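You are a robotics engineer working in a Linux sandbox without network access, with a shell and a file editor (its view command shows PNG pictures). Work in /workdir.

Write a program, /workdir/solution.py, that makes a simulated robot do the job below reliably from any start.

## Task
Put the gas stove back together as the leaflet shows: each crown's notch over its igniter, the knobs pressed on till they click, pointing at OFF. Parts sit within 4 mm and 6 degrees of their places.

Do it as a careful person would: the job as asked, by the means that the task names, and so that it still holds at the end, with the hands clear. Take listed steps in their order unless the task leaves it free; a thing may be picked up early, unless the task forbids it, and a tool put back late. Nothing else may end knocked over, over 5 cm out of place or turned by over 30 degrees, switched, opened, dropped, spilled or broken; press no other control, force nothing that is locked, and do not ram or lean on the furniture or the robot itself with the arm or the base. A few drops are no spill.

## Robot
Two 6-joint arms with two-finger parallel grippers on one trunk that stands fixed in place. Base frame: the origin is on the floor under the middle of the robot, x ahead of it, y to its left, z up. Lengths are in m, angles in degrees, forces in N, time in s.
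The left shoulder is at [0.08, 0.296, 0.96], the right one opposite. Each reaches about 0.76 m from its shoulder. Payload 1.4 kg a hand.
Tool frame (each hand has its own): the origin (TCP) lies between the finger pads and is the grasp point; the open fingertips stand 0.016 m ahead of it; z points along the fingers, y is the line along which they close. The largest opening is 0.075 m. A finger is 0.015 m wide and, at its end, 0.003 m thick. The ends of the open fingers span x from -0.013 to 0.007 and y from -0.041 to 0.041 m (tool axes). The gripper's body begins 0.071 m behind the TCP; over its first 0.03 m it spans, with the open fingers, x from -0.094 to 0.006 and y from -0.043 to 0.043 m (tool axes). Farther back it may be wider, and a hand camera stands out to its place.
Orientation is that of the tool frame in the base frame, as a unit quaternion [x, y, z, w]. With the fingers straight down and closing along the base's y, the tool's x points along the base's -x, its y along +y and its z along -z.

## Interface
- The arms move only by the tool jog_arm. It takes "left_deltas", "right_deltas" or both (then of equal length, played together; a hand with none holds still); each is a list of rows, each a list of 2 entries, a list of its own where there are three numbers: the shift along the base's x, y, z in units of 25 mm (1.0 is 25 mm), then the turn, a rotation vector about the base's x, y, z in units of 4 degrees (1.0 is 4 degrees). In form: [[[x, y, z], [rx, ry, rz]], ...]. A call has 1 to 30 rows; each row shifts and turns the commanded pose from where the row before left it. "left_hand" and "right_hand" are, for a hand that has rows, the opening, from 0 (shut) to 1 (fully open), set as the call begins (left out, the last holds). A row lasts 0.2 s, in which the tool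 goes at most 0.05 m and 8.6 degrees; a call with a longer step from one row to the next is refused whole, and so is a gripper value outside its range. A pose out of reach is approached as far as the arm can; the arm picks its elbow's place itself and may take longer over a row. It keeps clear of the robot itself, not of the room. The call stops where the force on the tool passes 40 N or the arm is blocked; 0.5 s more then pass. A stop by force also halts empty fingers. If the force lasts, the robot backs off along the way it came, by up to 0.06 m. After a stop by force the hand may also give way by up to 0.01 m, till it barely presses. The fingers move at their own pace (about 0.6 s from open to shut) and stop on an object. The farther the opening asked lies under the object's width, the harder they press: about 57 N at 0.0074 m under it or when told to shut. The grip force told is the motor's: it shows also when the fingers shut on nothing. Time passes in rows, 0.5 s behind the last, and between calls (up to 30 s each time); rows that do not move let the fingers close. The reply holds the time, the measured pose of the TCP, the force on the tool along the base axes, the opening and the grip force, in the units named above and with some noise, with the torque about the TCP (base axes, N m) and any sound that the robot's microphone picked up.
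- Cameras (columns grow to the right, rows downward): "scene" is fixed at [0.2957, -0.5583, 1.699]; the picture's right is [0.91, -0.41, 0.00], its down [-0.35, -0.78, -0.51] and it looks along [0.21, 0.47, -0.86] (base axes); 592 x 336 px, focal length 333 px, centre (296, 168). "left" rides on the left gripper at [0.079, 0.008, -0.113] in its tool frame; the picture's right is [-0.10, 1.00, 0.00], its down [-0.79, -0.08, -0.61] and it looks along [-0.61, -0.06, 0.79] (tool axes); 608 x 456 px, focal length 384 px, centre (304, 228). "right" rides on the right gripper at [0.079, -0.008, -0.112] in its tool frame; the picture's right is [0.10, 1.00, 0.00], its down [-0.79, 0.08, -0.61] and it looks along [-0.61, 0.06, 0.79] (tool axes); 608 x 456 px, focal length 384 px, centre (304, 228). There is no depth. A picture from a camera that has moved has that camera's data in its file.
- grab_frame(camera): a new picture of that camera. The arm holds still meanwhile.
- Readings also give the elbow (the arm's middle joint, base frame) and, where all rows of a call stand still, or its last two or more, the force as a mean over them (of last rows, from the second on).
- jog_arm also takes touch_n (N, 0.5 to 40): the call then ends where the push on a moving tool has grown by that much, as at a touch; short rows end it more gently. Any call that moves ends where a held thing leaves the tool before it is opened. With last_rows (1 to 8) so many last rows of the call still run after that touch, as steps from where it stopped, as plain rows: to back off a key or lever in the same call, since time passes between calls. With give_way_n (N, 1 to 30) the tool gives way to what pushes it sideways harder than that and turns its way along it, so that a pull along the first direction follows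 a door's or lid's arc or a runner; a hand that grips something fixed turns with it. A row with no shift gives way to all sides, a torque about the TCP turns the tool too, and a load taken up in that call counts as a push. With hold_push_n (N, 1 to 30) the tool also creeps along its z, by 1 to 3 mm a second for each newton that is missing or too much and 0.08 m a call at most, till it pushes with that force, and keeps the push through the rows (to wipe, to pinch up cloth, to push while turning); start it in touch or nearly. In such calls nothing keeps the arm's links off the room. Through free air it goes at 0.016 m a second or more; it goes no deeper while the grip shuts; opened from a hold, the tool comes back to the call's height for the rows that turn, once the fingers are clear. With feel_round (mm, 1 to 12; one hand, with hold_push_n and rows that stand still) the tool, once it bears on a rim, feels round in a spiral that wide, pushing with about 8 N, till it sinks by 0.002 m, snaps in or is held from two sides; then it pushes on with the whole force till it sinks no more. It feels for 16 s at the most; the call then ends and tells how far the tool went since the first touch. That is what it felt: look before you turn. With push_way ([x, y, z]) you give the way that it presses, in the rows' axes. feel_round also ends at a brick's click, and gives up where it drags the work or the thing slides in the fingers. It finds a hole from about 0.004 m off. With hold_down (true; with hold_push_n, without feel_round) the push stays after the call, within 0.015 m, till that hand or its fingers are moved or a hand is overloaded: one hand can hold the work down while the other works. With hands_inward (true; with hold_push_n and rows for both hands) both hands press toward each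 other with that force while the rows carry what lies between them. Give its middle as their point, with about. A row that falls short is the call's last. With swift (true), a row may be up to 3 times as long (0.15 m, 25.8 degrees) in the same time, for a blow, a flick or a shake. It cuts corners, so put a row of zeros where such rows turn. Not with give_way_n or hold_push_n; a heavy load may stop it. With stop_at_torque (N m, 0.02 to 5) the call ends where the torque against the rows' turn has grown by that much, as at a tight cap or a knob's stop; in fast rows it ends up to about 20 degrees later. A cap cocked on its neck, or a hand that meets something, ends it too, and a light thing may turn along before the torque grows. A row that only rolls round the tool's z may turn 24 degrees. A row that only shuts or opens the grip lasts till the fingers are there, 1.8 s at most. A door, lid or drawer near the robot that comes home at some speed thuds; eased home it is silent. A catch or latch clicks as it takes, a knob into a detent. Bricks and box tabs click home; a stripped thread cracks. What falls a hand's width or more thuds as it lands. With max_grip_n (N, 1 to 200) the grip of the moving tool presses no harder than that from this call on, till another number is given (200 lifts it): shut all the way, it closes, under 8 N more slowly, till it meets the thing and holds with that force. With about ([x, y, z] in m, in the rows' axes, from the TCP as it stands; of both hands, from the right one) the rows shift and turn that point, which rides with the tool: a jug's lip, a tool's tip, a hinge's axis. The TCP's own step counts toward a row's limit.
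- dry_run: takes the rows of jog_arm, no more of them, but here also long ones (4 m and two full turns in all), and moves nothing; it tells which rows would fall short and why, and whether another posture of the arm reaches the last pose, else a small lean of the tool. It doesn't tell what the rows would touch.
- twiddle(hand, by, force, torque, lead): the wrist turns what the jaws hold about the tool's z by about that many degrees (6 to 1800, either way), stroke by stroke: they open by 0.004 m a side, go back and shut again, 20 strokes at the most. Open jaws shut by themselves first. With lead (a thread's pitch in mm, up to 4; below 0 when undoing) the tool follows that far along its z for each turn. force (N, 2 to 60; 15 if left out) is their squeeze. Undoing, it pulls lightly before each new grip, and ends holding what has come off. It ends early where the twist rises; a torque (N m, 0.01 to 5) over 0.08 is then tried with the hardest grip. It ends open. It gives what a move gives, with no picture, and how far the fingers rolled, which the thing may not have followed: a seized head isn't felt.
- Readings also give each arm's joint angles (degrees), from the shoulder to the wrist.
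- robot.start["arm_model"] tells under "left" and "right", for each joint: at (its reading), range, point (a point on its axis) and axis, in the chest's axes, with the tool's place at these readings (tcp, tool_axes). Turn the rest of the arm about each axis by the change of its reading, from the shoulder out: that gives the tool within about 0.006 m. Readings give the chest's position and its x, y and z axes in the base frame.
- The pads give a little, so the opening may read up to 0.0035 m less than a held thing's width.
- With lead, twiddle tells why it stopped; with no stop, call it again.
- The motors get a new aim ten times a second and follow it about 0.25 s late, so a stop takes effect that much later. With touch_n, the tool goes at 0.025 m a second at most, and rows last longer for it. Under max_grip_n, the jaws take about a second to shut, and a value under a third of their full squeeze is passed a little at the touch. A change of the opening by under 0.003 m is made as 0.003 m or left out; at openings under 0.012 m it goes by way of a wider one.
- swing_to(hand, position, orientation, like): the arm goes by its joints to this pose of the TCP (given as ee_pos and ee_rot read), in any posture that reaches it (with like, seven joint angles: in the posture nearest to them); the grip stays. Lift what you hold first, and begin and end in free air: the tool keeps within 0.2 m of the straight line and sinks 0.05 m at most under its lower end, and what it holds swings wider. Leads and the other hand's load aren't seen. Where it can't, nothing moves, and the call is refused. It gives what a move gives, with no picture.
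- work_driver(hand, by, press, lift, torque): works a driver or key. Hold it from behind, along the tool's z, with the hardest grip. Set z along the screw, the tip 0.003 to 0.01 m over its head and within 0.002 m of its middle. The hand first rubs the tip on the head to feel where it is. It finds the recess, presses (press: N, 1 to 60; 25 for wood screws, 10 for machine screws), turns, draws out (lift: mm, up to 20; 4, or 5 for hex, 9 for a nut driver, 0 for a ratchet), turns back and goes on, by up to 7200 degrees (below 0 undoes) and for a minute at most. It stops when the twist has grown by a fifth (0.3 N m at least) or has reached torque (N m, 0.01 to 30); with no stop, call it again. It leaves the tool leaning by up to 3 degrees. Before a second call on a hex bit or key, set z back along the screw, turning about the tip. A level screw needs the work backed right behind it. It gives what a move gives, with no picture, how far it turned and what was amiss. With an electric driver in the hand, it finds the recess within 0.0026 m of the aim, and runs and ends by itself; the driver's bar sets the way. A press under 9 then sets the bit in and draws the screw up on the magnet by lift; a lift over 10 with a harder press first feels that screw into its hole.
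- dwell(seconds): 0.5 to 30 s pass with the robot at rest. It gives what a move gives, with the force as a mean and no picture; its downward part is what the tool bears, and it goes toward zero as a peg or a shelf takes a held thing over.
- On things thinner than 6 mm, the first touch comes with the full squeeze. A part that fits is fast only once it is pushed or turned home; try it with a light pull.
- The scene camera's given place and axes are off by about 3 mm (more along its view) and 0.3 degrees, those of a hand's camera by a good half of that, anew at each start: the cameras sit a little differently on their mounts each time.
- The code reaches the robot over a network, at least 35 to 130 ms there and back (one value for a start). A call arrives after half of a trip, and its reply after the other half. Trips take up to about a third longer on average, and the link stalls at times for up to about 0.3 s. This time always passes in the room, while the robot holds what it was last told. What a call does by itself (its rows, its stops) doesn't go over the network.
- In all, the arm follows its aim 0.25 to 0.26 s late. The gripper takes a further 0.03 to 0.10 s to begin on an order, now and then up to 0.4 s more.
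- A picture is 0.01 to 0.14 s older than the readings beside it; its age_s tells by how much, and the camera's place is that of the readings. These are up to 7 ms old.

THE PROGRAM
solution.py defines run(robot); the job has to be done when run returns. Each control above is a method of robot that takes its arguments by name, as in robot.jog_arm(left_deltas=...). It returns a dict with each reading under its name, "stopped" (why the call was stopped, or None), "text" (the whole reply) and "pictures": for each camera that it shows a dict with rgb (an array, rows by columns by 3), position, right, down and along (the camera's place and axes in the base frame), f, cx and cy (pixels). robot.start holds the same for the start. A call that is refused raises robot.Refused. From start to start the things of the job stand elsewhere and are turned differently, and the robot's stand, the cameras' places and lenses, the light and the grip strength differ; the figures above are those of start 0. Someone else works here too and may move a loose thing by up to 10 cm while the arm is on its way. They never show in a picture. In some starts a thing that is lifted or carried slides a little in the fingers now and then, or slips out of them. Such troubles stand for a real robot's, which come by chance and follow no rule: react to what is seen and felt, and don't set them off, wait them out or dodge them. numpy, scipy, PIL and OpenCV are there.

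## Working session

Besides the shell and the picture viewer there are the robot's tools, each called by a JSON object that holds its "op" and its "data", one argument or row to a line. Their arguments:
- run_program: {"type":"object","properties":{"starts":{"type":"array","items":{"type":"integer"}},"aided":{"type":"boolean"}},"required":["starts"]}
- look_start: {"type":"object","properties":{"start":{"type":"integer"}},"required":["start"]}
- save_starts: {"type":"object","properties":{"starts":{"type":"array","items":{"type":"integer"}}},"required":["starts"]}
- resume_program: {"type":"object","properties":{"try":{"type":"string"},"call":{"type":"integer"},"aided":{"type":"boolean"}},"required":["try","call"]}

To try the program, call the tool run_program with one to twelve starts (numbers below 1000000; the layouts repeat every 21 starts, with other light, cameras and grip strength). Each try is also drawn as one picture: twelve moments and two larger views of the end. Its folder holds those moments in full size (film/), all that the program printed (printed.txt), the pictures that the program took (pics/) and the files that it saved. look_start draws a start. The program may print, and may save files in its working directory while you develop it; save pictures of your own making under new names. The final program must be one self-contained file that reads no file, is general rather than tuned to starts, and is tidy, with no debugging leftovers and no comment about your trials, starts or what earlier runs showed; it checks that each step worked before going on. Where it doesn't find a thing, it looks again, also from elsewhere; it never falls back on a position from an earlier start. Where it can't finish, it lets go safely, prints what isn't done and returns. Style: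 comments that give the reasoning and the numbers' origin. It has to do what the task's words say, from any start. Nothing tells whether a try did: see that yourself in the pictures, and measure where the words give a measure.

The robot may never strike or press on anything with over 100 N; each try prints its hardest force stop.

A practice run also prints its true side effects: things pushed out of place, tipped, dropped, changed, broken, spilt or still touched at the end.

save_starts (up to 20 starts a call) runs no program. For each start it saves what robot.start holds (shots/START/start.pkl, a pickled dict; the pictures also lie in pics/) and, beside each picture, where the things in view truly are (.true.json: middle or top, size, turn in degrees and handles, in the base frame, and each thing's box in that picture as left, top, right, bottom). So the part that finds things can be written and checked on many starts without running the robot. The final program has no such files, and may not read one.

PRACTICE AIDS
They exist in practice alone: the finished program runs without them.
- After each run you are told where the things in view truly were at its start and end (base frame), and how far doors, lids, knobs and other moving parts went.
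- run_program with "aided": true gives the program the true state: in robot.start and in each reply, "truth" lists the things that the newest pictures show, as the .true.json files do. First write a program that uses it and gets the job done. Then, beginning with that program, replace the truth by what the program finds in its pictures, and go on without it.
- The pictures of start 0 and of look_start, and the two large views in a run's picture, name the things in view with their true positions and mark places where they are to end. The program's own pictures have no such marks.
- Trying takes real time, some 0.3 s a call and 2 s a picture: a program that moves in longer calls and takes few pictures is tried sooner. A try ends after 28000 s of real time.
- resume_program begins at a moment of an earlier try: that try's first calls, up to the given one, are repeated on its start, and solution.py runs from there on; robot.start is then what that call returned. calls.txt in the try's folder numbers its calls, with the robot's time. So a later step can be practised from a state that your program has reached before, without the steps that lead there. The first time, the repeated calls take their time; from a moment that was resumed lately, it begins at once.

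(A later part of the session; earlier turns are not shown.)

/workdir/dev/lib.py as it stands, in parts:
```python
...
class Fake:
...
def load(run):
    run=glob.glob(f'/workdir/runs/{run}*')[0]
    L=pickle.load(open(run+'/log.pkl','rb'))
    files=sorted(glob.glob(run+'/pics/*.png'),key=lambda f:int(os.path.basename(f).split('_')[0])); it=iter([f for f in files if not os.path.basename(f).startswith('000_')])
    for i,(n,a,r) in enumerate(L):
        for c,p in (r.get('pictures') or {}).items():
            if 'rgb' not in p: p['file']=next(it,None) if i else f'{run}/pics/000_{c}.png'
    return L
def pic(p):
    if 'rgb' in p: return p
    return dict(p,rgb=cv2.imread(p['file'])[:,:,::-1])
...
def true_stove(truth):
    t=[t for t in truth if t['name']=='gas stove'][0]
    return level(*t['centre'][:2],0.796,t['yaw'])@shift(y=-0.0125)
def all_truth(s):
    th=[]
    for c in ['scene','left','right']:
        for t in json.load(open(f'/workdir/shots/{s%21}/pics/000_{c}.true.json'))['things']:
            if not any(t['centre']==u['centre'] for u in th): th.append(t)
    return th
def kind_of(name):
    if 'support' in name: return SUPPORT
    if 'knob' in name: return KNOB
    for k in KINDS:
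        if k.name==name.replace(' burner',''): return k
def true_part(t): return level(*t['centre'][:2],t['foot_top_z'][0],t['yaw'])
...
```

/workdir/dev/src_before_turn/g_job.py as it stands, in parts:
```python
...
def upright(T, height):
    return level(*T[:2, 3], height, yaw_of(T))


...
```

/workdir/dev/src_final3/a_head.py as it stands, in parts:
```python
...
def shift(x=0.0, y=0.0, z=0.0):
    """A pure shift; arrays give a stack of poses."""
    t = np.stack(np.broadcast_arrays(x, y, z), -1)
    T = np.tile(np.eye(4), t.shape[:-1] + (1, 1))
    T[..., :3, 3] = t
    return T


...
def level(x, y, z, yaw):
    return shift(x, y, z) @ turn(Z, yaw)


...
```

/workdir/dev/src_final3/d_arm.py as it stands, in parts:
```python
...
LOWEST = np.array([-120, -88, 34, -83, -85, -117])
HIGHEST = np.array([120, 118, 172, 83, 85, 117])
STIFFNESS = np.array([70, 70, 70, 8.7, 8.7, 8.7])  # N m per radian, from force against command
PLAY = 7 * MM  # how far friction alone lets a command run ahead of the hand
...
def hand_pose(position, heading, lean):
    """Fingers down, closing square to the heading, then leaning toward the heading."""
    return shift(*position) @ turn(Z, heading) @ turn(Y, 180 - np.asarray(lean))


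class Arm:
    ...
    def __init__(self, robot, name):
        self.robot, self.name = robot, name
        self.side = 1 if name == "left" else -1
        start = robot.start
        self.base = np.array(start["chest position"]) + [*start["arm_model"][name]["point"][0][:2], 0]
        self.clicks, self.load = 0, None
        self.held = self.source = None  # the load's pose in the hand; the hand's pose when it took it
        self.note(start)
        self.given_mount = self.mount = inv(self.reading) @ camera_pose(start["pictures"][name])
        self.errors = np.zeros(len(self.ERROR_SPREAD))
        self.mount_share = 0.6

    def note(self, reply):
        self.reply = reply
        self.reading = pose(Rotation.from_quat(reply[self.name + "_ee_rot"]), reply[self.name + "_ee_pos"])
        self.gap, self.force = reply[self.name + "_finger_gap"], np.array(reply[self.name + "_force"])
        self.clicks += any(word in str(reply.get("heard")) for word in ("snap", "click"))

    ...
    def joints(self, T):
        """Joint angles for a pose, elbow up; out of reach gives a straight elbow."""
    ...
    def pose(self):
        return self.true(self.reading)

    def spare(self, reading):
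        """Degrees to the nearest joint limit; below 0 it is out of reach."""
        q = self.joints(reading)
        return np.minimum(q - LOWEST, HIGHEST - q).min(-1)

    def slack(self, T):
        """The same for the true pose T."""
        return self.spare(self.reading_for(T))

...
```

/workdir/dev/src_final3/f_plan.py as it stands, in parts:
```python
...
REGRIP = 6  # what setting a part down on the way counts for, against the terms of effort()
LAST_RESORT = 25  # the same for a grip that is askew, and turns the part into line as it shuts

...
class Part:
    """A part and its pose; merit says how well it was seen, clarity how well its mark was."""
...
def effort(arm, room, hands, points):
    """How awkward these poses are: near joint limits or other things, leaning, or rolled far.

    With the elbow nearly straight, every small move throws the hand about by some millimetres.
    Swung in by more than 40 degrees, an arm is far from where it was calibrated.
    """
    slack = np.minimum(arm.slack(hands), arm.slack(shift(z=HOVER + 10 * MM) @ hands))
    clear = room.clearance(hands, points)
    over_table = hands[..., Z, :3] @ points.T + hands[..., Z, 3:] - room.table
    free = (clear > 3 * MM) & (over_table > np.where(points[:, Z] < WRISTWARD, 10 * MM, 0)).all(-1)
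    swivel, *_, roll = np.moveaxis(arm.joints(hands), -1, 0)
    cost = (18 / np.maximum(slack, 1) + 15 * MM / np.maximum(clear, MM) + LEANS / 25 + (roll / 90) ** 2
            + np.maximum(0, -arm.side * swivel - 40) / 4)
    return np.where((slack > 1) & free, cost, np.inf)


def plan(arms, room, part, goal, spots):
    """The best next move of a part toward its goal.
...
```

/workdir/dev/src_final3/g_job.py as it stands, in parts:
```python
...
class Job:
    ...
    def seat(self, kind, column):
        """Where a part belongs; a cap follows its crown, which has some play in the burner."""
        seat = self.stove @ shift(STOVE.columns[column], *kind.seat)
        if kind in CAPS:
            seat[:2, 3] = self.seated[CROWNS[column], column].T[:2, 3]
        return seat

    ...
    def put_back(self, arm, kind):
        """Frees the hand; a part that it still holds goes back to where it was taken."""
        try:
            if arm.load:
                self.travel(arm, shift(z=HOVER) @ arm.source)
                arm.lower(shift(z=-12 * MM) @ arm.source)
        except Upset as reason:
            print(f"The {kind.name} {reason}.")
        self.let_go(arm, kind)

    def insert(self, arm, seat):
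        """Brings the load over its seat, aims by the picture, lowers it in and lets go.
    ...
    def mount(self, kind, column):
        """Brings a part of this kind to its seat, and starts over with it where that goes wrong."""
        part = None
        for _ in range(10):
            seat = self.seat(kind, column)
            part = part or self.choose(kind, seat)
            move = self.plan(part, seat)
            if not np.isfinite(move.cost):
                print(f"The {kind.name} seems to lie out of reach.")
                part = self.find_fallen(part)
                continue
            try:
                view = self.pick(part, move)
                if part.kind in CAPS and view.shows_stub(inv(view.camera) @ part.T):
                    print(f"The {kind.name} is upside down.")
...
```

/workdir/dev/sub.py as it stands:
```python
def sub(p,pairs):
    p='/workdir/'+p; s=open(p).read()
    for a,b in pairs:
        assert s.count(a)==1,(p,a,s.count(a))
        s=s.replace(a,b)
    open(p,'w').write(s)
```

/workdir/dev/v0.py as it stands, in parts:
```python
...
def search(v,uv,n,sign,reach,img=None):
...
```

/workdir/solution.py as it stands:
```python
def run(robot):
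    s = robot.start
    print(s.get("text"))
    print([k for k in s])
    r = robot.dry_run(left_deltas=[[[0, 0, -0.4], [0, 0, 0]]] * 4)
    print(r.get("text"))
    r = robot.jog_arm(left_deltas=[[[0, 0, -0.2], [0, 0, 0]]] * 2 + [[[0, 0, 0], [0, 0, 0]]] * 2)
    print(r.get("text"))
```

{"op": "resume_program", "data": {
  "try": "029_start39",
  "call": 64
}}

```text
start 39: the program ran to its end; ended at 149 s after 2 calls; force stops 0; side effects: none; picture: runs/031_start39/film.png
truly, at the start (base frame, m): gas stove middle [0.57, -0.047, 0.776], turned -92.0 degrees; large burner crown middle [0.358, 0.022, 0.751], turned -54.0 degrees; large burner cap middle [0.342, -0.079, 0.746], turned -113.0 degrees; square pan support middle [0.634, 0.363, 0.762], turned -18.0 degrees; small burner crown middle [0.424, -0.378, 0.751], turned 0.0 degrees; small burner cap middle [0.477, -0.316, 0.746], turned -96.0 degrees; square pan support middle [0.463, 0.307, 0.762], turned 131.0 degrees; medium burner crown middle [0.326, -0.274, 0.751], turned 6.0 degrees; medium burner cap middle [0.391, -0.176, 0.746], turned -110.0 degrees; square pan support middle [0.641, -0.383, 0.762], turned -152.0 degrees; control knob middle [0.339, 0.102, 0.751], turned -2.0 degrees; control knob middle [0.274, -0.159, 0.751], turned 138.0 degrees; control knob middle [0.316, 0.195, 0.751], turned 149.0 degrees
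truly, at the end (base frame, m): gas stove middle [0.57, -0.047, 0.776], turned -92.0 degrees; large burner crown middle [0.308, 0.039, 0.751], turned -53.0 degrees; large burner cap middle [0.342, -0.079, 0.746], turned -113.0 degrees; square pan support middle [0.634, 0.363, 0.762], turned -18.0 degrees; small burner crown middle [0.424, -0.378, 0.751], turned 0.0 degrees; small burner cap middle [0.477, -0.316, 0.746], turned -96.0 degrees; square pan support middle [0.463, 0.307, 0.762], turned 131.0 degrees; medium burner crown middle [0.326, -0.274, 0.751], turned 6.0 degrees; medium burner cap middle [0.391, -0.176, 0.746], turned -110.0 degrees; square pan support middle [0.641, -0.383, 0.762], turned -152.0 degrees; control knob middle [0.339, 0.102, 0.751], turned -2.0 degrees; control knob middle [0.274, -0.159, 0.751], turned 138.0 degrees; control knob middle [0.316, 0.195, 0.751], turned 149.0 degrees
t: 147.9
left_ee_pos: [0.3073, 0.0497, 0.7992]
left_ee_rot: [0.17, 0.957, 0.031, 0.231]
left_force: [2.6, -0.1, 4.1]
left_mean force: [2.84, 0.08, 3.55]
left_ft_torque: [0.07, 0.72, -0.31]
left_finger_gap: 0.0751
left_grasp_force: 0.1
left_joint angles: [51.5, 22.9, 0.0, 122.3, 16.4, 110.0, 28.0]
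left_elbow: [0.1359, 0.2039, 1.2029]
right_ee_pos: [0.2606, -0.4507, 0.9739]
right_ee_rot: [0.253, 0.967, 0.009, -0.003]
right_force: [-0.9, 0.2, -0.1]
right_mean force: [0.57, 0.0, 0.02]
right_ft_torque: [-0.01, -0.06, -0.01]
right_finger_gap: 0.0751
right_grasp_force: 0.0
right_joint angles: [-36.2, 5.6, 0.0, 100.2, 74.9, 89.2, -6.9]
right_elbow: [0.097, -0.3271, 1.223]
left joints allow a turn about the tool's z of: [160.0, 0.0]
chest position: [-0.0001, 0.0, 0.9601]
chest axes: [[1.0, 0.0, 0.0], [0.0, 1.0, 0.0], [0.0, 0.0, 1.0]]
['stopped', 'text', 't', 'left_ee_pos', 'left_ee_rot', 'left_force', 'left_mean force', 'left_ft_torque', 'left_finger_gap', 'left_grasp_force', 'left_joint angles', 'left_elbow', 'right_ee_pos', 'right_ee_rot', 'right_force', 'right_mean force', 'right_ft_torque', 'right_finger_gap', 'right_grasp_force', 'right_joint angles', 'right_elbow', "left joints allow a turn about the tool's z of", 'chest position', 'chest axes', 'pictures', 'arm_model']
left hand would fall short: row 1, 2, 3, 4 (row 1: the arm would meet the robot's body; short by 0.01 m and 0.0 degrees; no clear posture reaches the last pose from here; it does with the tool turned by [-13.0, 5.0, -7.0] degrees about the base axes)
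t: 148.7
left_ee_pos: [0.3073, 0.0498, 0.7992]
left_ee_rot: [0.17, 0.957, 0.031, 0.231]
left_force: [2.9, 0.2, 3.5]
left_ft_torque: [0.08, 0.75, -0.26]
left_finger_gap: 0.0751
left_grasp_force: 0.0
left_joint angles: [51.5, 22.9, 0.0, 122.3, 16.4, 110.0, 28.0]
left_elbow: [0.1359, 0.2039, 1.2029]
left hand out of reach, approached as far as the arm can: row 1 (row 1: the arm would meet the robot's body; short by 0.005 m and 0.0 degrees)
right_ee_pos: [0.2606, -0.4507, 0.9739]
right_ee_rot: [0.253, 0.967, 0.009, -0.003]
right_force: [0.1, -0.5, 0.0]
right_ft_torque: [-0.01, 0.0, -0.02]
right_finger_gap: 0.0751
right_grasp_force: 0.2
right_joint angles: [-36.2, 5.6, 0.0, 100.2, 74.9, 89.2, -6.9]
right_elbow: [0.097, -0.3271, 1.223]
left joints allow a turn about the tool's z of: [160.0, 0.0]
chest position: [-0.0001, 0.0, 0.9601]
chest axes: [[1.0, 0.0, 0.0], [0.0, 1.0, 0.0], [0.0, 0.0, 1.0]]
```

```bash
cd /workdir; cat dev/body.py | head -40; cat > dev/probe.py <<'EOF'


import re, pickle
def run(robot):
    A=Arm.__new__(Arm); A.name='left'; A.clicks=0; A.note(robot.start); here=A.reading; out=[]
    for z in (0.76,0.83):
      for y in (-0.1,0.0,0.1,0.2,0.3,0.4):
        for h in (-90,-60,-30,0,30,60):
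          for lean in (0,25,45):
            if z>0.8 and lean!=25: continue
            P=[here,shift(0.1,0,0.05)@here,hand_pose((0.42,y,z+0.03),h,lean)]+[hand_pose((x,y,z),h,lean) for x in np.arange(0.42,0.155,-0.01)]
            P=np.array(P); rows=np.zeros((len(P)-1,2,3)); rows[:,0]=np.diff(P[:,:3,3],axis=0)/0.025
            rows[:,1]=Rotation.from_matrix(P[1:,:3,:3]@P[:-1,:3,:3].transpose(0,2,1)).as_rotvec(degrees=True)/4
            try: t=robot.dry_run(left_deltas=rows.tolist())['text']
            except robot.Refused as e: t='refused '+str(e)
            out.append((y,z,h,lean,t))
    pickle.dump(out,open('probe.pkl','wb'))
    for o in out[:6]: print(o)
EOF
python3 - <<'EOF'
import glob
src=''.join(open(f).read() for f in sorted(glob.glob('/workdir/src/[a-y]_*.py')))
open('/workdir/solution.py','w').write(src+open('/workdir/dev/probe.py').read())
EOF
```

```text
def okq(h,p,R):
    q,d=ik(h,p,R)
    return q is not None and d<0.511 and abs(q[3])<85 and abs(q[5])<112 and q[2]<170
def run(robot):
    x=X(robot)
    st=[t for t in robot.start['truth'] if t['name']=='gas stove'][0]; c=np.array(st['centre']); 
    rng=np.random.default_rng(int(c[0]*1000))
    def pathok(h,p,R):
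        p0,R0=x.cmd[h]; w=Ro.from_matrix(R@R0.T).as_rotvec()
        return all(okq(h,p0+(p-p0)*t,Ro.from_rotvec(w*t).as_matrix()@R0) for t in np.linspace(0.1,1,10))
    try:
        x.go('right',[0.30,-0.42,0.97]); x.go('left',[0.30,0.42,0.97])
        for h,sg in(('right',-1),('left',1)):
            x.go(h,[0.5,sg*0.3,1.0],ori(0,25))
            x.go(h,[0.62,sg*0.3,1.12],ori(0,65))
            for o in(0,0.4,0.7,1):
                x.go(h,[0.62,sg*0.3,1.12],still=5,**{h+'_hand':o}); x.pic(h)
            x.go(h,[0.5,sg*0.2,0.98],ori(0,25))
            n=0
            while n<26:
                p=np.array([rng.uniform(0.40,c[0]+0.03),c[1]+sg*rng.uniform(-0.04,0.3),rng.uniform(0.85,0.97)])
                R=ori(azi(h,p)+rng.uniform(-70,70),rng.uniform(0,45),rng.uniform(-8,8))
                cam=p+R@[0.079,0,-0.113]; al=p-cam; al/=np.linalg.norm(al)
                hit=cam+al*(0.797-cam[2])/al[2]
                if cam[2]<0.87 or abs(hit[0]-c[0]-0.03)>0.10 or abs(hit[1]-c[1])>0.15 or not pathok(h,p,R): continue
                x.go(h,p,R,still=2); x.pic(h); n+=1
                if n%13==0:
                    for d in([-4,0,0],[0,4,0],[0,-4,0],[0,0,4],[0,0,-4],[2,0,0]):
                        x.go(h,x.cmd[h][0]+np.array(d)/1000,still=2); x.pic(h)
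            x.go(h,[0.42,sg*0.25,0.95],ori(0,10))
            x.go(h,[0.30,sg*0.42,0.97],ori(0,0))
        x.pic('scene')
    finally: x.save()
```

{"op": "resume_program", "data": {
  "try": "029_start39",
  "call": 64
}}

```text
start 39: the program ran to its end; ended at 155 s after 144 calls; force stops 0; side effects: none; picture: runs/032_start39/film.png
truly, at the start (base frame, m): gas stove middle [0.57, -0.047, 0.776], turned -92.0 degrees; large burner crown middle [0.358, 0.022, 0.751], turned -54.0 degrees; large burner cap middle [0.342, -0.079, 0.746], turned -113.0 degrees; square pan support middle [0.634, 0.363, 0.762], turned -18.0 degrees; small burner crown middle [0.424, -0.378, 0.751], turned 0.0 degrees; small burner cap middle [0.477, -0.316, 0.746], turned -96.0 degrees; square pan support middle [0.463, 0.307, 0.762], turned 131.0 degrees; medium burner crown middle [0.326, -0.274, 0.751], turned 6.0 degrees; medium burner cap middle [0.391, -0.176, 0.746], turned -110.0 degrees; square pan support middle [0.641, -0.383, 0.762], turned -152.0 degrees; control knob middle [0.339, 0.102, 0.751], turned -2.0 degrees; control knob middle [0.274, -0.159, 0.751], turned 138.0 degrees; control knob middle [0.316, 0.195, 0.751], turned 149.0 degrees
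truly, at the end (base frame, m): gas stove middle [0.57, -0.047, 0.776], turned -92.0 degrees; large burner crown middle [0.308, 0.039, 0.751], turned -53.0 degrees; large burner cap middle [0.342, -0.079, 0.746], turned -113.0 degrees; square pan support middle [0.634, 0.363, 0.762], turned -18.0 degrees; small burner crown middle [0.424, -0.378, 0.751], turned 0.0 degrees; small burner cap middle [0.477, -0.316, 0.746], turned -96.0 degrees; square pan support middle [0.463, 0.307, 0.762], turned 131.0 degrees; medium burner crown middle [0.326, -0.274, 0.751], turned 6.0 degrees; medium burner cap middle [0.391, -0.176, 0.746], turned -110.0 degrees; square pan support middle [0.641, -0.383, 0.762], turned -152.0 degrees; control knob middle [0.339, 0.102, 0.751], turned -2.0 degrees; control knob middle [0.274, -0.159, 0.751], turned 138.0 degrees
(-0.1, 0.76, -90, 0, "left hand would fall short: row 2, 3, 4, 5, 6, 7, 8, 23, 24, 25, 26, 27, 28, 29 (row 2: the arm can't take that pose from this posture; short by 0.034 m and 15.0 degrees; no clear posture reaches the last pose from here)")
(-0.1, 0.76, -90, 25, "left hand would fall short: row 23, 24, 25, 26, 27, 28, 29 (row 23: the arm would meet the robot's body; short by 0.011 m and 0.0 degrees; no clear posture reaches the last pose from here)")
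(-0.1, 0.76, -90, 45, "left hand would fall short: row 23, 24, 25, 26, 27, 28, 29 (row 23: the arm would meet the robot's body; short by 0.011 m and 0.0 degrees; no clear posture reaches the last pose from here)")
(-0.1, 0.76, -60, 0, "left hand would fall short: row 2, 3, 4, 5, 6, 7, 8, 9, 10, 23, 24, 25, 26, 27, 28, 29 (row 2: the arm can't take that pose from this posture; short by 0.04 m and 12.0 degrees; no clear posture reaches the last pose from here)")
(-0.1, 0.76, -60, 25, "left hand would fall short: row 22, 23, 24, 25, 26, 27, 28, 29 (row 22: the arm would meet the robot's body; short by 0.013 m and 0.0 degrees; no clear posture reaches the last pose from here)")
(-0.1, 0.76, -60, 45, "left hand would fall short: row 21, 22, 23, 24, 25, 26, 27, 28, 29 (row 21: the arm would meet the robot's body; short by 0.005 m and 0.0 degrees; no clear posture reaches the last pose from here)")
```

```bash
cd /workdir; cp dev/final_3.py solution.py; python3 - <<'EOF'
import pickle,glob,re
out=pickle.load(open(sorted(glob.glob('/workdir/runs/03*_start39/probe.pkl'))[-1],'rb'))
for y,z,h,l,t in out:
    m=re.search(r'fall short: row ([\d, ]+)\((row \d+: [^;]*)',t)
    print(y,z,h,l,(m.group(1)[:14],m.group(2)) if m else t[:80])
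EOF
```

```text
-0.1 0.76 -90 0 ('2, 3, 4, 5, 6,', "row 2: the arm can't take that pose from this posture")
-0.1 0.76 -90 25 ('23, 24, 25, 26', "row 23: the arm would meet the robot's body")
-0.1 0.76 -90 45 ('23, 24, 25, 26', "row 23: the arm would meet the robot's body")
-0.1 0.76 -60 0 ('2, 3, 4, 5, 6,', "row 2: the arm can't take that pose from this posture")
-0.1 0.76 -60 25 ('22, 23, 24, 25', "row 22: the arm would meet the robot's body")
-0.1 0.76 -60 45 ('21, 22, 23, 24', "row 21: the arm would meet the robot's body")
-0.1 0.76 -30 0 ('2, 3, 4, 5, 6,', "row 2: the arm can't take that pose from this posture")
-0.1 0.76 -30 25 ('16, 17, 18, 19', "row 16: the arm would meet the robot's body")
-0.1 0.76 -30 45 ('16, 17, 18, 19', "row 16: the arm would meet the robot's body")
-0.1 0.76 0 0 ('2, 3, 4, 5, 6,', "row 2: the arm can't take that pose from this posture")
-0.1 0.76 0 25 ('15, 16, 17, 18', "row 15: the arm would meet the robot's body")
-0.1 0.76 0 45 ('14, 15, 16, 17', "row 14: the arm would meet the robot's body")
-0.1 0.76 30 0 ('2, 3, 4, 25, 2', "row 2: the arm can't take that pose from this posture")
-0.1 0.76 30 25 ('16, 17, 18, 19', "row 16: the arm would meet the robot's body")
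-0.1 0.76 30 45 ('15, 16, 17, 18', "row 15: the arm would meet the robot's body")
-0.1 0.76 60 0 ('17, 18, 19, 20', 'row 17: joint 6 at its end (1 is at the shoulder)')
-0.1 0.76 60 25 ('2, 3, 4, 5, 6,', 'row 2: joint 4 at its end (1 is at the shoulder)')
-0.1 0.76 60 45 ('2, 3, 4, 5, 6,', 'row 2: joint 4 at its end (1 is at the shoulder)')
0.0 0.76 -90 0 ('23, 24, 25, 26', "row 23: the arm would meet the robot's body")
0.0 0.76 -90 25 ('23, 24, 25, 26', "row 23: the arm would meet the robot's body")
0.0 0.76 -90 45 ('23, 24, 25, 26', "row 23: the arm would meet the robot's body")
0.0 0.76 -60 0 ('23, 24, 25, 26', "row 23: the arm would meet the robot's body")
0.0 0.76 -60 25 ('22, 23, 24, 25', "row 22: the arm would meet the robot's body")
0.0 0.76 -60 45 ('21, 22, 23, 24', "row 21: the arm would meet the robot's body")
0.0 0.76 -30 0 ('26, 27, 28, 29', "row 26: the arm would meet the robot's body")
0.0 0.76 -30 25 ('16, 17, 18, 19', "row 16: the arm would meet the robot's body")
0.0 0.76 -30 45 ('16, 17, 18, 19', "row 16: the arm would meet the robot's body")
0.0 0.76 0 0 ('28, 29 ', "row 28: the arm would meet the robot's body")
0.0 0.76 0 25 ('15, 16, 17, 18', "row 15: the arm would meet the robot's body")
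0.0 0.76 0 45 ('14, 15, 16, 17', "row 14: the arm would meet the robot's body")
0.0 0.76 30 0 ('25, 26, 27, 28', "row 25: the arm would meet the robot's body")
0.0 0.76 30 25 ('16, 17, 18, 19', "row 16: the arm would meet the robot's body")
0.0 0.76 30 45 ('15, 16, 17, 18', "row 15: the arm would meet the robot's body")
0.0 0.76 60 0 ('23, 24, 25, 26', "row 23: the arm would meet the robot's body")
0.0 0.76 60 25 ('14, 15, 16, 17', 'row 14: joint 6 at its end (1 is at the shoulder)')
0.0 0.76 60 45 ('3, 4, 5, 6, 7,', 'row 3: joint 6 at its end (1 is at the shoulder)')
0.1 0.76 -90 0 ('23, 24, 25, 26', "row 23: the arm would meet the robot's body")
0.1 0.76 -90 25 ('23, 24, 25, 26', "row 23: the arm would meet the robot's body")
0.1 0.76 -90 45 ('23, 24, 25, 26', "row 23: the arm would meet the robot's body")
0.1 0.76 -60 0 ('23, 24, 25, 26', "row 23: the arm would meet the robot's body")
0.1 0.76 -60 25 ('22, 23, 24, 25', "row 22: the arm would meet the robot's body")
0.1 0.76 -60 45 ('21, 22, 23, 24', "row 21: the arm would meet the robot's body")
0.1 0.76 -30 0 ('26, 27, 28, 29', "row 26: the arm would meet the robot's body")
0.1 0.76 -30 25 ('16, 17, 18, 19', "row 16: the arm would meet the robot's body")
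0.1 0.76 -30 45 ('16, 17, 18, 19', "row 16: the arm would meet the robot's body")
0.1 0.76 0 0 ('28, 29 ', "row 28: the arm would meet the robot's body")
0.1 0.76 0 25 ('15, 16, 17, 18', "row 15: the arm would meet the robot's body")
0.1 0.76 0 45 ('14, 15, 16, 17', "row 14: the arm would meet the robot's body")
0.1 0.76 30 0 ('25, 26, 27, 28', "row 25: the arm would meet the robot's body")
0.1 0.76 30 25 ('16, 17, 18, 19', "row 16: the arm would meet the robot's body")
0.1 0.76 30 45 ('15, 16, 17, 18', "row 15: the arm would meet the robot's body")
0.1 0.76 60 0 ('23, 24, 25, 26', "row 23: the arm would meet the robot's body")
0.1 0.76 60 25 ('20, 21, 22, 23', "row 20: the arm would meet the robot's body")
0.1 0.76 60 45 ('11, 12, 13, 14', 'row 11: joint 6 at its end (1 is at the shoulder)')
0.2 0.76 -90 0 ('23, 24, 25, 26', "row 23: the arm would meet the robot's body")
0.2 0.76 -90 25 ('23, 24, 25, 26', "row 23: the arm would meet the robot's body")
0.2 0.76 -90 45 ('23, 24, 25, 26', "row 23: the arm would meet the robot's body")
0.2 0.76 -60 0 ('23, 24, 25, 26', "row 23: the arm would meet the robot's body")
0.2 0.76 -60 25 ('22, 23, 24, 25', "row 22: the arm would meet the robot's body")
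0.2 0.76 -60 45 ('21, 22, 23, 24', 'row 21: joint 3 at its end (1 is at the shoulder)')
0.2 0.76 -30 0 ('26, 27, 28, 29', "row 26: the arm would meet the robot's body")
0.2 0.76 -30 25 ('16, 17, 18, 19', "row 16: the arm would meet the robot's body")
0.2 0.76 -30 45 ('16, 17, 18, 19', "row 16: the arm would meet the robot's body")
0.2 0.76 0 0 ('26, 27, 28, 29', "row 26: the arm would meet the robot's body")
0.2 0.76 0 25 ('15, 16, 17, 18', "row 15: the arm would meet the robot's body")
0.2 0.76 0 45 ('14, 15, 16, 17', "row 14: the arm would meet the robot's body")
0.2 0.76 30 0 ('25, 26, 27, 28', "row 25: the arm would meet the robot's body")
0.2 0.76 30 25 ('16, 17, 18, 19', "row 16: the arm would meet the robot's body")
0.2 0.76 30 45 ('15, 16, 17, 18', "row 15: the arm would meet the robot's body")
0.2 0.76 60 0 ('23, 24, 25, 26', "row 23: the arm would meet the robot's body")
0.2 0.76 60 25 ('20, 21, 22, 23', "row 20: the arm would meet the robot's body")
0.2 0.76 60 45 ('20, 21, 22, 23', 'row 20: joint 6 at its end (1 is at the shoulder)')
0.3 0.76 -90 0 ('23, 24, 25, 26', "row 23: the arm would meet the robot's body")
0.3 0.76 -90 25 ('23, 24, 25, 26', "row 23: the arm would meet the robot's body")
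0.3 0.76 -90 45 ('20, 21, 22, 23', 'row 20: joint 6 at its end (1 is at the shoulder)')
0.3 0.76 -60 0 ('23, 24, 25, 26', "row 23: the arm would meet the robot's body")
0.3 0.76 -60 25 ('22, 23, 24, 25', "row 22: the arm would meet the robot's body")
0.3 0.76 -60 45 ('21, 22, 23, 24', "row 21: the arm would meet the robot's body")
0.3 0.76 -30 0 ('26, 27, 28, 29', "row 26: the arm would meet the robot's body")
0.3 0.76 -30 25 ('16, 17, 18, 19', "row 16: the arm would meet the robot's body")
0.3 0.76 -30 45 ('16, 17, 18, 19', "row 16: the arm would meet the robot's body")
0.3 0.76 0 0 ('25, 26, 27, 28', "row 25: the arm would meet the robot's body")
0.3 0.76 0 25 ('15, 16, 17, 18', "row 15: the arm would meet the robot's body")
0.3 0.76 0 45 ('14, 15, 16, 17', "row 14: the arm would meet the robot's body")
0.3 0.76 30 0 ('25, 26, 27, 28', "row 25: the arm would meet the robot's body")
0.3 0.76 30 25 ('16, 17, 18, 19', "row 16: the arm would meet the robot's body")
0.3 0.76 30 45 ('15, 16, 17, 18', "row 15: the arm would meet the robot's body")
0.3 0.76 60 0 ('23, 24, 25, 26', "row 23: the arm would meet the robot's body")
0.3 0.76 60 25 ('20, 21, 22, 23', "row 20: the arm would meet the robot's body")
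0.3 0.76 60 45 ('20, 21, 22, 23', "row 20: the arm would meet the robot's body")
0.4 0.76 -90 0 ('23, 24, 25, 26', "row 23: the arm would meet the robot's body")
0.4 0.76 -90 25 ('16, 17, 18, 19', 'row 16: joint 6 at its end (1 is at the shoulder)')
0.4 0.76 -90 45 ('2, 3, 4, 5, 6,', 'row 2: joint 6 at its end (1 is at the shoulder)')
0.4 0.76 -60 0 ('23, 24, 25, 26', "row 23: the arm would meet the robot's body")
0.4 0.76 -60 25 ('22, 23, 24, 25', "row 22: the arm would meet the robot's body")
0.4 0.76 -60 45 ('21, 22, 23, 24', "row 21: the arm would meet the robot's body")
0.4 0.76 -30 0 ('26, 27, 28, 29', "row 26: the arm would meet the robot's body")
0.4 0.76 -30 25 ('23, 24, 25, 26', "row 23: the arm would meet the robot's body")
0.4 0.76 -30 45 ('22, 23, 24, 25', "row 22: the arm would meet the robot's body")
0.4 0.76 0 0 ('27, 28, 29 ', "row 27: the arm would meet the robot's body")
0.4 0.76 0 25 ('15, 16, 17, 18', "row 15: the arm would meet the robot's body")
0.4 0.76 0 45 ('14, 15, 16, 17', "row 14: the arm would meet the robot's body")
0.4 0.76 30 0 ('26, 27, 28, 29', "row 26: the arm would meet the robot's body")
0.4 0.76 30 25 ('16, 17, 18, 19', "row 16: the arm would meet the robot's body")
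0.4 0.76 30 45 ('15, 16, 17, 18', "row 15: the arm would meet the robot's body")
0.4 0.76 60 0 ('23, 24, 25, 26', "row 23: the arm would meet the robot's body")
0.4 0.76 60 25 ('20, 21, 22, 23', "row 20: the arm would meet the robot's body")
0.4 0.76 60 45 ('20, 21, 22, 23', "row 20: the arm would meet the robot's body")
-0.1 0.83 -90 25 ('23, 24, 25, 26', "row 23: the arm would meet the robot's body")
-0.1 0.83 -60 25 ('23, 24, 25, 26', "row 23: the arm would meet the robot's body")
-0.1 0.83 -30 25 ('25, 26, 27, 28', "row 25: the arm would meet the robot's body")
-0.1 0.83 0 25 ('27, 28, 29 ', "row 27: the arm would meet the robot's body")
-0.1 0.83 30 25 ('2, 24, 25, 26,', "row 2: the arm can't take that pose from this posture")
-0.1 0.83 60 25 ('2, 3, 4, 5, 6,', 'row 2: joint 4 at its end (1 is at the shoulder)')
0.0 0.83 -90 25 ('23, 24, 25, 26', "row 23: the arm would meet the robot's body")
0.0 0.83 -60 25 ('23, 24, 25, 26', "row 23: the arm would meet the robot's body")
0.0 0.83 -30 25 ('25, 26, 27, 28', "row 25: the arm would meet the robot's body")
0.0 0.83 0 25 ('27, 28, 29 ', "row 27: the arm would meet the robot's body")
0.0 0.83 30 25 ('24, 25, 26, 27', "row 24: the arm would meet the robot's body")
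0.0 0.83 60 25 ('14, 15, 16, 17', 'row 14: joint 6 at its end (1 is at the shoulder)')
0.1 0.83 -90 25 ('23, 24, 25, 26', "row 23: the arm would meet the robot's body")
0.1 0.83 -60 25 ('23, 24, 25, 26', "row 23: the arm would meet the robot's body")
0.1 0.83 -30 25 ('25, 26, 27, 28', "row 25: the arm would meet the robot's body")
0.1 0.83 0 25 ('27, 28, 29 ', "row 27: the arm would meet the robot's body")
0.1 0.83 30 25 ('24, 25, 26, 27', "row 24: the arm would meet the robot's body")
0.1 0.83 60 25 ('21, 22, 23, 24', 'row 21: joint 6 at its end (1 is at the shoulder)')
0.2 0.83 -90 25 ('23, 24, 25, 26', "row 23: the arm would meet the robot's body")
0.2 0.83 -60 25 ('23, 24, 25, 26', "row 23: the arm would meet the robot's body")
0.2 0.83 -30 25 ('23, 24, 25, 26', "row 23: the arm would meet the robot's body")
0.2 0.83 0 25 ('24, 25, 26, 27', "row 24: the arm would meet the robot's body")
0.2 0.83 30 25 ('24, 25, 26, 27', "row 24: the arm would meet the robot's body")
0.2 0.83 60 25 ('23, 24, 25, 26', "row 23: the arm would meet the robot's body")
0.3 0.83 -90 25 ('23, 24, 25, 26', "row 23: the arm would meet the robot's body")
0.3 0.83 -60 25 ('23, 24, 25, 26', "row 23: the arm would meet the robot's body")
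0.3 0.83 -30 25 ('24, 25, 26, 27', "row 24: the arm would meet the robot's body")
0.3 0.83 0 25 ('21, 22, 23, 24', "row 21: the arm would meet the robot's body")
0.3 0.83 30 25 ('23, 24, 25, 26', "row 23: the arm would meet the robot's body")
0.3 0.83 60 25 ('23, 24, 25, 26', "row 23: the arm would meet the robot's body")
0.4 0.83 -90 25 ('16, 17, 18, 19', 'row 16: joint 6 at its end (1 is at the shoulder)')
0.4 0.83 -60 25 ('23, 24, 25, 26', "row 23: the arm would meet the robot's body")
0.4 0.83 -30 25 ('25, 26, 27, 28', "row 25: the arm would meet the robot's body")
0.4 0.83 0 25 ('25, 26, 27, 28', "row 25: the arm would meet the robot's body")
0.4 0.83 30 25 ('23, 24, 25, 26', "row 23: the arm would meet the robot's body")
0.4 0.83 60 25 ('23, 24, 25, 26', "row 23: the arm would meet the robot's body")
```

```bash
cd /workdir; cat > /tmp/e2.py <<'EOF'
exec(open('/workdir/dev/sub.py').read())
sub('src/d_arm.py',[
('''STIFFNESS = np''','''# The robot keeps a hand's camera off its own base plate: this far ahead of the shoulder, or no farther
# below it (the limits that dry_run tells, with 5 mm to spare).
PLATE_FRONT, PLATE_TOP = 117 * MM, -85 * MM
STIFFNESS = np'''),
('''        self.clicks, self.load = 0, None
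''','''        self.clicks, self.load, self.mishaps = 0, None, []
'''),
('''        """Degrees to the nearest joint limit; below 0 it is out of reach."""
        q = self.joints(reading)
        return np.minimum(q - LOWEST, HIGHEST - q).min(-1)
''','''        """Degrees to the nearest joint limit, with 2 mm to the base plate for a degree; below 0 it is out of reach."""
        q, camera = self.joints(reading), (reading @ self.given_mount)[..., :3, 3] - self.base
        plate = np.maximum(camera[..., X] - PLATE_FRONT, camera[..., Z] - PLATE_TOP) / (2 * MM)
        return np.minimum(np.minimum(q - LOWEST, HIGHEST - q).min(-1), plate)
'''),
])
sub('src/f_plan.py',[
('''LAST_RESORT = 25''','''MISHAP = 8  # the same for each time that things went wrong within 50 mm and 25 degrees of a pose
LAST_RESORT = 25'''),
('''    return np.where((slack > 1) & free, cost, np.inf)
''','''    for T in arm.mishaps:
        off = inv(T) @ hands
        cosine = (np.einsum("...ii", off[..., :3, :3]) - 1) / 2
        cost += MISHAP * ((norm(off[..., :3, 3], axis=-1) < 50 * MM) & (cosine > np.cos(np.radians(25))))
    return np.where((slack > 1) & free, cost, np.inf)
'''),
])
sub('src/g_job.py',[
('''        part = None
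        for _ in range(10):
''','''        part = None
        for arm in self.arms:
            arm.mishaps = []
        for _ in range(10):
'''),
('''                print(f"The {kind.name} {reason}.")
                self.put_back(move.arm, part.kind)
''','''                print(f"The {kind.name} {reason}.")
                move.arm.mishaps.append(move.arm.pose)
                self.put_back(move.arm, part.kind)
'''),
])
EOF
python3 /tmp/e2.py; cat > dev/e3.py <<'EOF'
exec(open('/workdir/dev/lib.py').read())
import re
run='023_start24'; L=load(run); st=dict(L[0][2]); st['pictures']={c:pic(p) for c,p in st['pictures'].items()}; rb=Fake(st); arms={h:Arm(rb,h) for h in('left','right')}
A=arms['left']; bad=0
for y,z,h,l,t in pickle.load(open('/workdir/runs/032_start39/probe.pkl','rb')):
    m=re.search(r"\(row (\d+): the arm would meet",t)
    if m:
        x=0.42-0.01*(int(m.group(1))-3); s=A.spare(hand_pose((x+0.005,y,z),h,l))
        if s>0 and x>0.225: print('missed',x,y,z,h,l,s)
print('failing pose',A.spare(pose(Rotation.from_quat([0.17,0.957,0.031,0.231]),[0.3073,0.0497,0.7992])))
c=[n for n in pickle.load(open(glob.glob(f'/workdir/runs/{run}*')[0]+'/notes.pkl','rb')) if n[0]=='cal'][-1]
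for h,(e,m) in c[2].items(): arms[h].errors=e; arms[h].mount=m
job=Job.__new__(Job); job.arms=[arms['right'],arms['left']]; job.stove=true_stove(all_truth(18)); job.seated={}; job.spots=[]; job.loose=[]
rng=np.random.default_rng(0)
for k in (CROWNS[0],KNOB,SUPPORT):
    for x in (0.25,0.28,0.31):
        out=[]
        for y in (-0.4,-0.3,-0.2,-0.1,0,0.1,0.2,0.3):
            p=Part(k,level(x+(.05 if k is SUPPORT else 0),y,job.table,rng.uniform(0,360))); job.loose=[p]; mv=job.plan(p,job.seat(k,0)); out.append('%s%.0f'%('F' if mv.final else 's',mv.cost))
        print(k.name,x,out,flush=True)
job.loose=[Part(kind_of(t['name']),upright(true_part(t),job.table)) for t in all_truth(18) if kind_of(t['name'])]
p=[p for p in job.loose if p.kind is CROWNS[0]][0]; p.T=level(.308,.039,job.table,-53)
for n in range(5):
    mv=job.plan(p,job.seat(p.kind,0)); H=p.T@mv.approach; print(mv.arm.name,'%.1f'%mv.cost,mv.final,mv.arm.joints(H).round(),'slack %.1f'%mv.arm.slack(H)); mv.arm.mishaps.append(shift(z=.03)@H)
EOF
(OMP_NUM_THREADS=1 timeout 400 python3 dev/d8.py /workdir/src "range(21)" > /tmp/a.txt 2>&1 &); OMP_NUM_THREADS=1 timeout 400 python3 dev/e3.py; sleep 45; cat /tmp/a.txt
```

```text
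missed 0.22999999999999998 -0.1 0.76 -60 25 2.7287963449843313
missed 0.24 -0.1 0.76 -60 45 3.672831429638167
missed 0.29 -0.1 0.76 -30 25 9.25552790764956
missed 0.29 -0.1 0.76 -30 45 2.230390600553182
missed 0.3 -0.1 0.76 0 25 4.111250595372602
missed 0.31 -0.1 0.76 0 45 0.9993207646802407
missed 0.29 -0.1 0.76 30 25 5.014115321775418
missed 0.3 -0.1 0.76 30 45 2.988978014679032
missed 0.22999999999999998 0.0 0.76 -60 25 2.7287963449843313
missed 0.24 0.0 0.76 -60 45 3.672831429638167
missed 0.29 0.0 0.76 -30 25 9.25552790764956
missed 0.29 0.0 0.76 -30 45 2.230390600553182
missed 0.3 0.0 0.76 0 25 4.111250595372602
missed 0.31 0.0 0.76 0 45 0.9993207646802407
missed 0.29 0.0 0.76 30 25 5.014115321775418
missed 0.3 0.0 0.76 30 45 2.988978014679032
missed 0.22999999999999998 0.1 0.76 -60 25 2.7287963449843313
missed 0.24 0.1 0.76 -60 45 3.672831429638167
missed 0.29 0.1 0.76 -30 25 9.25552790764956
missed 0.29 0.1 0.76 -30 45 2.230390600553182
missed 0.3 0.1 0.76 0 25 4.111250595372602
missed 0.31 0.1 0.76 0 45 0.9993207646802407
missed 0.29 0.1 0.76 30 25 5.014115321775418
missed 0.3 0.1 0.76 30 45 2.988978014679032
missed 0.24999999999999997 0.1 0.76 60 25 3.5595036753619382
missed 0.22999999999999998 0.2 0.76 -60 25 2.7287963449843313
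missed 0.29 0.2 0.76 -30 25 9.25552790764956
missed 0.29 0.2 0.76 -30 45 0.010779450577473426
missed 0.3 0.2 0.76 0 25 4.111250595372602
missed 0.31 0.2 0.76 0 45 0.9993207646802407
missed 0.29 0.2 0.76 30 25 5.014115321775418
missed 0.3 0.2 0.76 30 45 2.988978014679032
missed 0.24999999999999997 0.2 0.76 60 25 5.382454250388212
missed 0.22999999999999998 0.3 0.76 -60 25 2.7287963449843313
missed 0.24 0.3 0.76 -60 45 3.672831429638167
missed 0.29 0.3 0.76 -30 25 9.25552790764956
missed 0.29 0.3 0.76 -30 45 1.2582461680272559
missed 0.3 0.3 0.76 0 25 4.111250595372602
missed 0.29 0.3 0.76 30 25 5.014115321775418
missed 0.3 0.3 0.76 30 45 2.988978014679032
missed 0.24999999999999997 0.3 0.76 60 25 5.382454250388212
missed 0.24999999999999997 0.3 0.76 60 45 1.326489335042029
missed 0.22999999999999998 0.4 0.76 -60 25 2.7287963449843313
missed 0.3 0.4 0.76 0 25 4.111250595372602
missed 0.31 0.4 0.76 0 45 0.9993207646802407
missed 0.29 0.4 0.76 30 25 5.014115321775418
missed 0.3 0.4 0.76 30 45 2.188237877465923
missed 0.24999999999999997 0.4 0.76 60 25 5.382454250388212
missed 0.24 0.3 0.83 0 25 11.611771699243917
failing pose 7.688137252173564
large crown 0.25 ['s17', 's17', 's17', 'F10', 'F11', 'F12', 'F7', 'F9']
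large crown 0.28 ['F14', 'F16', 'F10', 'F9', 'F9', 'F11', 'F8', 'F10']
large crown 0.31 ['F13', 'F9', 'F12', 'F9', 'F9', 's16', 'F7', 'F7']
knob 0.25 ['s17', 's18', 'F11', 'F10', 's22', 'F13', 's17', 's17']
knob 0.28 ['s17', 's16', 'F12', 'F12', 'F7', 'F6', 'F5', 's16']
knob 0.31 ['F10', 's17', 'F11', 'F10', 'F7', 'F5', 's15', 'F5']
pan support 0.25 ['s16', 'F14', 'F11', 'F9', 'F7', 'F6', 'F7', 'F7']
pan support 0.28 ['s16', 'F13', 'F10', 'F9', 'F7', 'F7', 'F6', 'F7']
pan support 0.31 ['F14', 'F14', 'F10', 'F7', 'F7', 'F6', 'F6', 'F6']
right 10.4 True [ 49.  32. 138. -39. -13. -12.] slack 34.1
left 12.2 True [-51.  24. 137. -13. -16. -24.] slack 8.3
left 12.3 True [-54.  36. 111.  34. -30. -91.] slack 9.8
right 12.4 True [ 42.  35. 126. -15. -39. -43.] slack 45.3
left 16.1 False [-40.  38. 106.  35.  -0. -67.] slack 27.3
0  cr37/88 cr102 cr102 ca93 ca94 ca94 su103 su37/117 su37/117 kn88 kn38/89 kn102 19s
1  cr117 cr102 cr102 ca93 ca94 ca103 su103 su241 su147 kn88 kn89 kn37/89 16s
2  cr37/91 cr102 cr37/90 ca93 ca94 ca96 su116 su102 su119 kn88 kn89 kn38/89 18s
3  cr37/86 cr37/97 cr90 ca38/93 ca94 ca94 su102 su102 su149 kn88 kn89 kn37/89 22s
```

```bash
cd /workdir; pkill -f d8.py; cat > /tmp/e3.py <<'EOF'
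exec(open('/workdir/dev/sub.py').read())
sub('src/d_arm.py',[
('''# The robot keeps a hand's camera off its own base plate: this far ahead of the shoulder, or no farther
# below it (the limits that dry_run tells, with 5 mm to spare).
PLATE_FRONT, PLATE_TOP = 117 * MM, -85 * MM
''','''# To clear the plate that carries the arms, a hand's camera has to be beyond this x or above this z
# (the limits that dry_run tells, and 5 mm more).
PLATE_FRONT, PLATE_TOP = 0.197, 0.875
'''),
('''(reading @ self.given_mount)[..., :3, 3] - self.base''','''(reading @ self.given_mount)[..., :3, 3]'''),
('''with 2 mm to the base plate for a degree''','''or as many times 2 mm to the plate'''),
])
EOF
python3 /tmp/e3.py; (OMP_NUM_THREADS=1 timeout 500 python3 dev/d8.py /workdir/src "range(10,21)" > /tmp/a.txt 2>&1 &); OMP_NUM_THREADS=1 timeout 400 python3 dev/e3.py;  OMP_NUM_THREADS=1 timeout 400 python3 dev/d8.py /workdir/src "range(10)"; cat /tmp/a.txt
```

```text
missed 0.24 0.3 0.83 0 25 11.611771699243917
failing pose -2.3118627478264373
large crown 0.25 ['s17', 's18', 's17', 'F10', 'F11', 'F12', 'F7', 'F9']
large crown 0.28 ['F14', 'F16', 'F10', 'F9', 'F9', 'F11', 'F8', 'F10']
large crown 0.31 ['F13', 'F10', 'F12', 'F9', 'F9', 's16', 'F7', 'F7']
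knob 0.25 ['F42', 's21', 'F11', 'F10', 's23', 's22', 'F38', 'F37']
knob 0.28 ['s18', 's21', 'F12', 'F12', 'F7', 'F8', 'F6', 's17']
knob 0.31 ['F10', 's17', 'F11', 'F10', 'F7', 'F6', 's16', 'F5']
pan support 0.25 ['s16', 'F14', 'F11', 'F9', 'F7', 'F6', 'F7', 'F11']
pan support 0.28 ['s16', 'F13', 'F10', 'F9', 'F7', 'F7', 'F6', 'F7']
pan support 0.31 ['F14', 'F14', 'F10', 'F7', 'F7', 'F6', 'F6', 'F6']
right 10.4 True [ 49.  32. 138. -39. -13. -12.] slack 32.6
right 12.4 True [ 42.  35. 126. -15. -39. -43.] slack 45.3
left 14.6 True [ -54.   38.  106.   42.  -29. -102.] slack 6.1
left 16.6 False [-40.  38. 106.  35.  -0. -67.] slack 17.3
left 17.1 False [-39.  35. 113.  32.  -0. -96.] slack 24.1
0  cr37/88 cr102 cr102 ca93 ca94 ca94 su103 su37/117 su37/117 kn88 kn38/89 kn102 21s
1  cr117 cr102 cr102 ca93 ca94 ca103 su103 su241 su147 kn88 kn89 kn37/89 18s
2  cr37/88 cr102 cr37/90 ca93 ca94 ca96 su116 su102 su119 kn88 kn89 kn38/89 17s
3  cr37/86 cr37/97 cr90 ca38/93 ca94 ca94 su102 su102 su149 kn88 kn89 kn37/89 20s
4  cr96 cr102 cr89 ca93 ca94 ca97 su117 su102 su132 kn88 kn89 kn37/89 16s
5  cr37/87 cr102 cr37/103 ca93 ca94 ca94 su116 su102 su192 kn88 kn89 kn37/89 18s
6  cr88 cr87 cr37/87 ca93 ca94 ca94 su101 su102 su153 kn89 kn37/89 kn89 19s
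7  cr37/88 cr90 cr117 ca93 ca94 ca94 su102 su102 su160 kn89 kn89 kn89 17s
8  cr96 cr94 cr88 ca93 ca94 ca94 su116 su102 su117 kn89 kn37/89 kn37/89 16s
9  cr117 cr102 cr95 ca93 ca94 ca100 su119 su102 su117 kn88 kn89 kn37/89 15s
{'crown': [90.0, 102.0, 102.0, 117.0], 'cap': [94.0, 94.0, 97.0, 104.0], 'support': [117.0, 119.0, 153.0, 241.0], 'knob': [89.0, 89.0, 89.0, 102.0]}
10  cr93 cr102 cr100 ca93 ca94 ca95 su124 su102 su248/112 kn89 kn89 kn37/89 18s
11  cr37/92 cr102 cr102 ca93 ca94 ca94 su107 su102 su117 kn88 kn89 kn38/89 18s
12  cr102 cr37/94 cr87 ca94 ca94 ca94 su120 su102 su97/119 kn88 kn89 kn102 19s
13  cr92 cr87 cr98 ca93 ca94 ca95 su104 su102 su120 kn88 kn89 kn37/89 18s
14  cr37/96 cr102 cr102 ca93 ca94 ca94 su101 su105 su117 kn88 kn89 kn102 16s
15  cr95 cr37/91 cr117 ca93 ca94 ca94 su123 su102 su117 kn88 kn89 kn37/89 16s
16  cr102 cr102 cr102 ca93 ca94 ca98 su103 su102 su141 kn88 kn89 kn89 14s
17  cr37/99 cr102 cr97 ca94 ca94 ca95 su104 su192 su156 kn88 kn89 kn40/89 17s
18  cr92 cr104 cr102 ca101 ca94 ca94 su110 su102 su117 kn88 kn89 kn89 17s
19  cr98 cr88 cr98 ca93 ca94 ca94 su105 su102 su117 kn89 kn89 kn89 16s
20  cr117 cr102 cr87 ca94 ca94 ca94 su109 su105 su190/118 kn88 kn89 kn37/89 18s
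{'crown': [98.0, 102.0, 102.0, 117.0], 'cap': [94.0, 94.0, 95.0, 102.0], 'support': [110.0, 120.0, 149.0, 249.0], 'knob': [89.0, 89.0, 89.0, 102.0]}
```

```bash
cd /workdir; cat > /tmp/e4.py <<'EOF'
exec(open('/workdir/dev/sub.py').read())
sub('src/f_plan.py',[
('''MISHAP = 8  # the same for each time that things went wrong within 50 mm and 25 degrees of a pose
''','''MISHAP = 8  # the same for each time that things have gone wrong again at one pose
'''),
('''    for T in arm.mishaps:
        off = inv(T) @ hands
        cosine = (np.einsum("...ii", off[..., :3, :3]) - 1) / 2
        cost += MISHAP * ((norm(off[..., :3, 3], axis=-1) < 50 * MM) & (cosine > np.cos(np.radians(25))))
''','''    # One mishap may be chance; more of them within 50 mm and 25 degrees call for another way.
    off = inv(np.reshape(arm.mishaps, (-1, 1, 1, 4, 4))) @ hands
    cosine = (np.einsum("...ii", off[..., :3, :3]) - 1) / 2
    mishaps = ((norm(off[..., :3, 3], axis=-1) < 50 * MM) & (cosine > np.cos(np.radians(25)))).sum(0)
    cost += MISHAP * np.maximum(mishaps - 1, 0)
'''),
])
EOF
python3 /tmp/e4.py; sed -i 's/for k in (CROWNS\[0\],KNOB,SUPPORT):/for k in ():/' dev/e3.py; OMP_NUM_THREADS=1 timeout 200 python3 dev/e3.py; python3 dev/build.py final; awk 'length>120 {print FNR": "length}' solution.py; sed -n '/^LEANS/,/^Move/p;/^def effort/,/^def plan/p;/def spare/,/def slack/p' solution.py
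```

```text
missed 0.24 0.3 0.83 0 25 11.611771699243917
failing pose -2.3118627478264373
right 10.4 True [ 49.  32. 138. -39. -13. -12.] slack 32.6
right 10.4 True [ 49.  32. 138. -39. -13. -12.] slack 32.6
right 12.4 True [ 42.  35. 126. -15. -39. -43.] slack 45.3
right 12.4 True [ 42.  35. 126. -15. -39. -43.] slack 45.3
left 14.6 True [ -54.   38.  106.   42.  -29. -102.] slack 6.1
1824 lines
    def spare(self, reading):
        """Degrees to the nearest joint limit, or as many times 2 mm to the plate; below 0 it is out of reach."""
        q, camera = self.joints(reading), (reading @ self.given_mount)[..., :3, 3]
        plate = np.maximum(camera[..., X] - PLATE_FRONT, camera[..., Z] - PLATE_TOP) / (2 * MM)
        return np.minimum(np.minimum(q - LOWEST, HIGHEST - q).min(-1), plate)

    def slack(self, T):
LEANS = np.array([0, 10, 20, 25, 30, 35, 40, 45, 50, 55, 60])  # far places are reached only with leaning fingers
HOVER = 25 * MM  # over a grip; the fingertips then pass 10 mm over any part
WRISTWARD = -15 * MM  # along the tool's z, where the fingertips end and the rest of the hand begins
REGRIP = 6  # what setting a part down on the way counts for, against the terms of effort()
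MISHAP = 8  # the same for each time that things have gone wrong again at one pose
LAST_RESORT = 25  # the same for a grip that is askew, and turns the part into line as it shuts

# approach is the hand's pose on the part before the fingers shut, grip the one after it.
Move = namedtuple("Move", "cost arm opening approach grip target final")
def effort(arm, room, hands, points):
    """How awkward these poses are: near joint limits or other things, leaning, or rolled far.

    With the elbow nearly straight, every small move throws the hand about by some millimetres.
    Swung in by more than 40 degrees, an arm is far from where it was calibrated.
    """
    slack = np.minimum(arm.slack(hands), arm.slack(shift(z=HOVER + 10 * MM) @ hands))
    clear = room.clearance(hands, points)
    over_table = hands[..., Z, :3] @ points.T + hands[..., Z, 3:] - room.table
    free = (clear > 3 * MM) & (over_table > np.where(points[:, Z] < WRISTWARD, 10 * MM, 0)).all(-1)
    swivel, *_, roll = np.moveaxis(arm.joints(hands), -1, 0)
    cost = (18 / np.maximum(slack, 1) + 15 * MM / np.maximum(clear, MM) + LEANS / 25 + (roll / 90) ** 2
            + np.maximum(0, -arm.side * swivel - 40) / 4)
    # One mishap may be chance; more of them within 50 mm and 25 degrees call for another way.
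    off = inv(np.reshape(arm.mishaps, (-1, 1, 1, 4, 4))) @ hands
    cosine = (np.einsum("...ii", off[..., :3, :3]) - 1) / 2
    mishaps = ((norm(off[..., :3, 3], axis=-1) < 50 * MM) & (cosine > np.cos(np.radians(25)))).sum(0)
    cost += MISHAP * np.maximum(mishaps - 1, 0)
    return np.where((slack > 1) & free, cost, np.inf)


def plan(arms, room, part, goal, spots):
```

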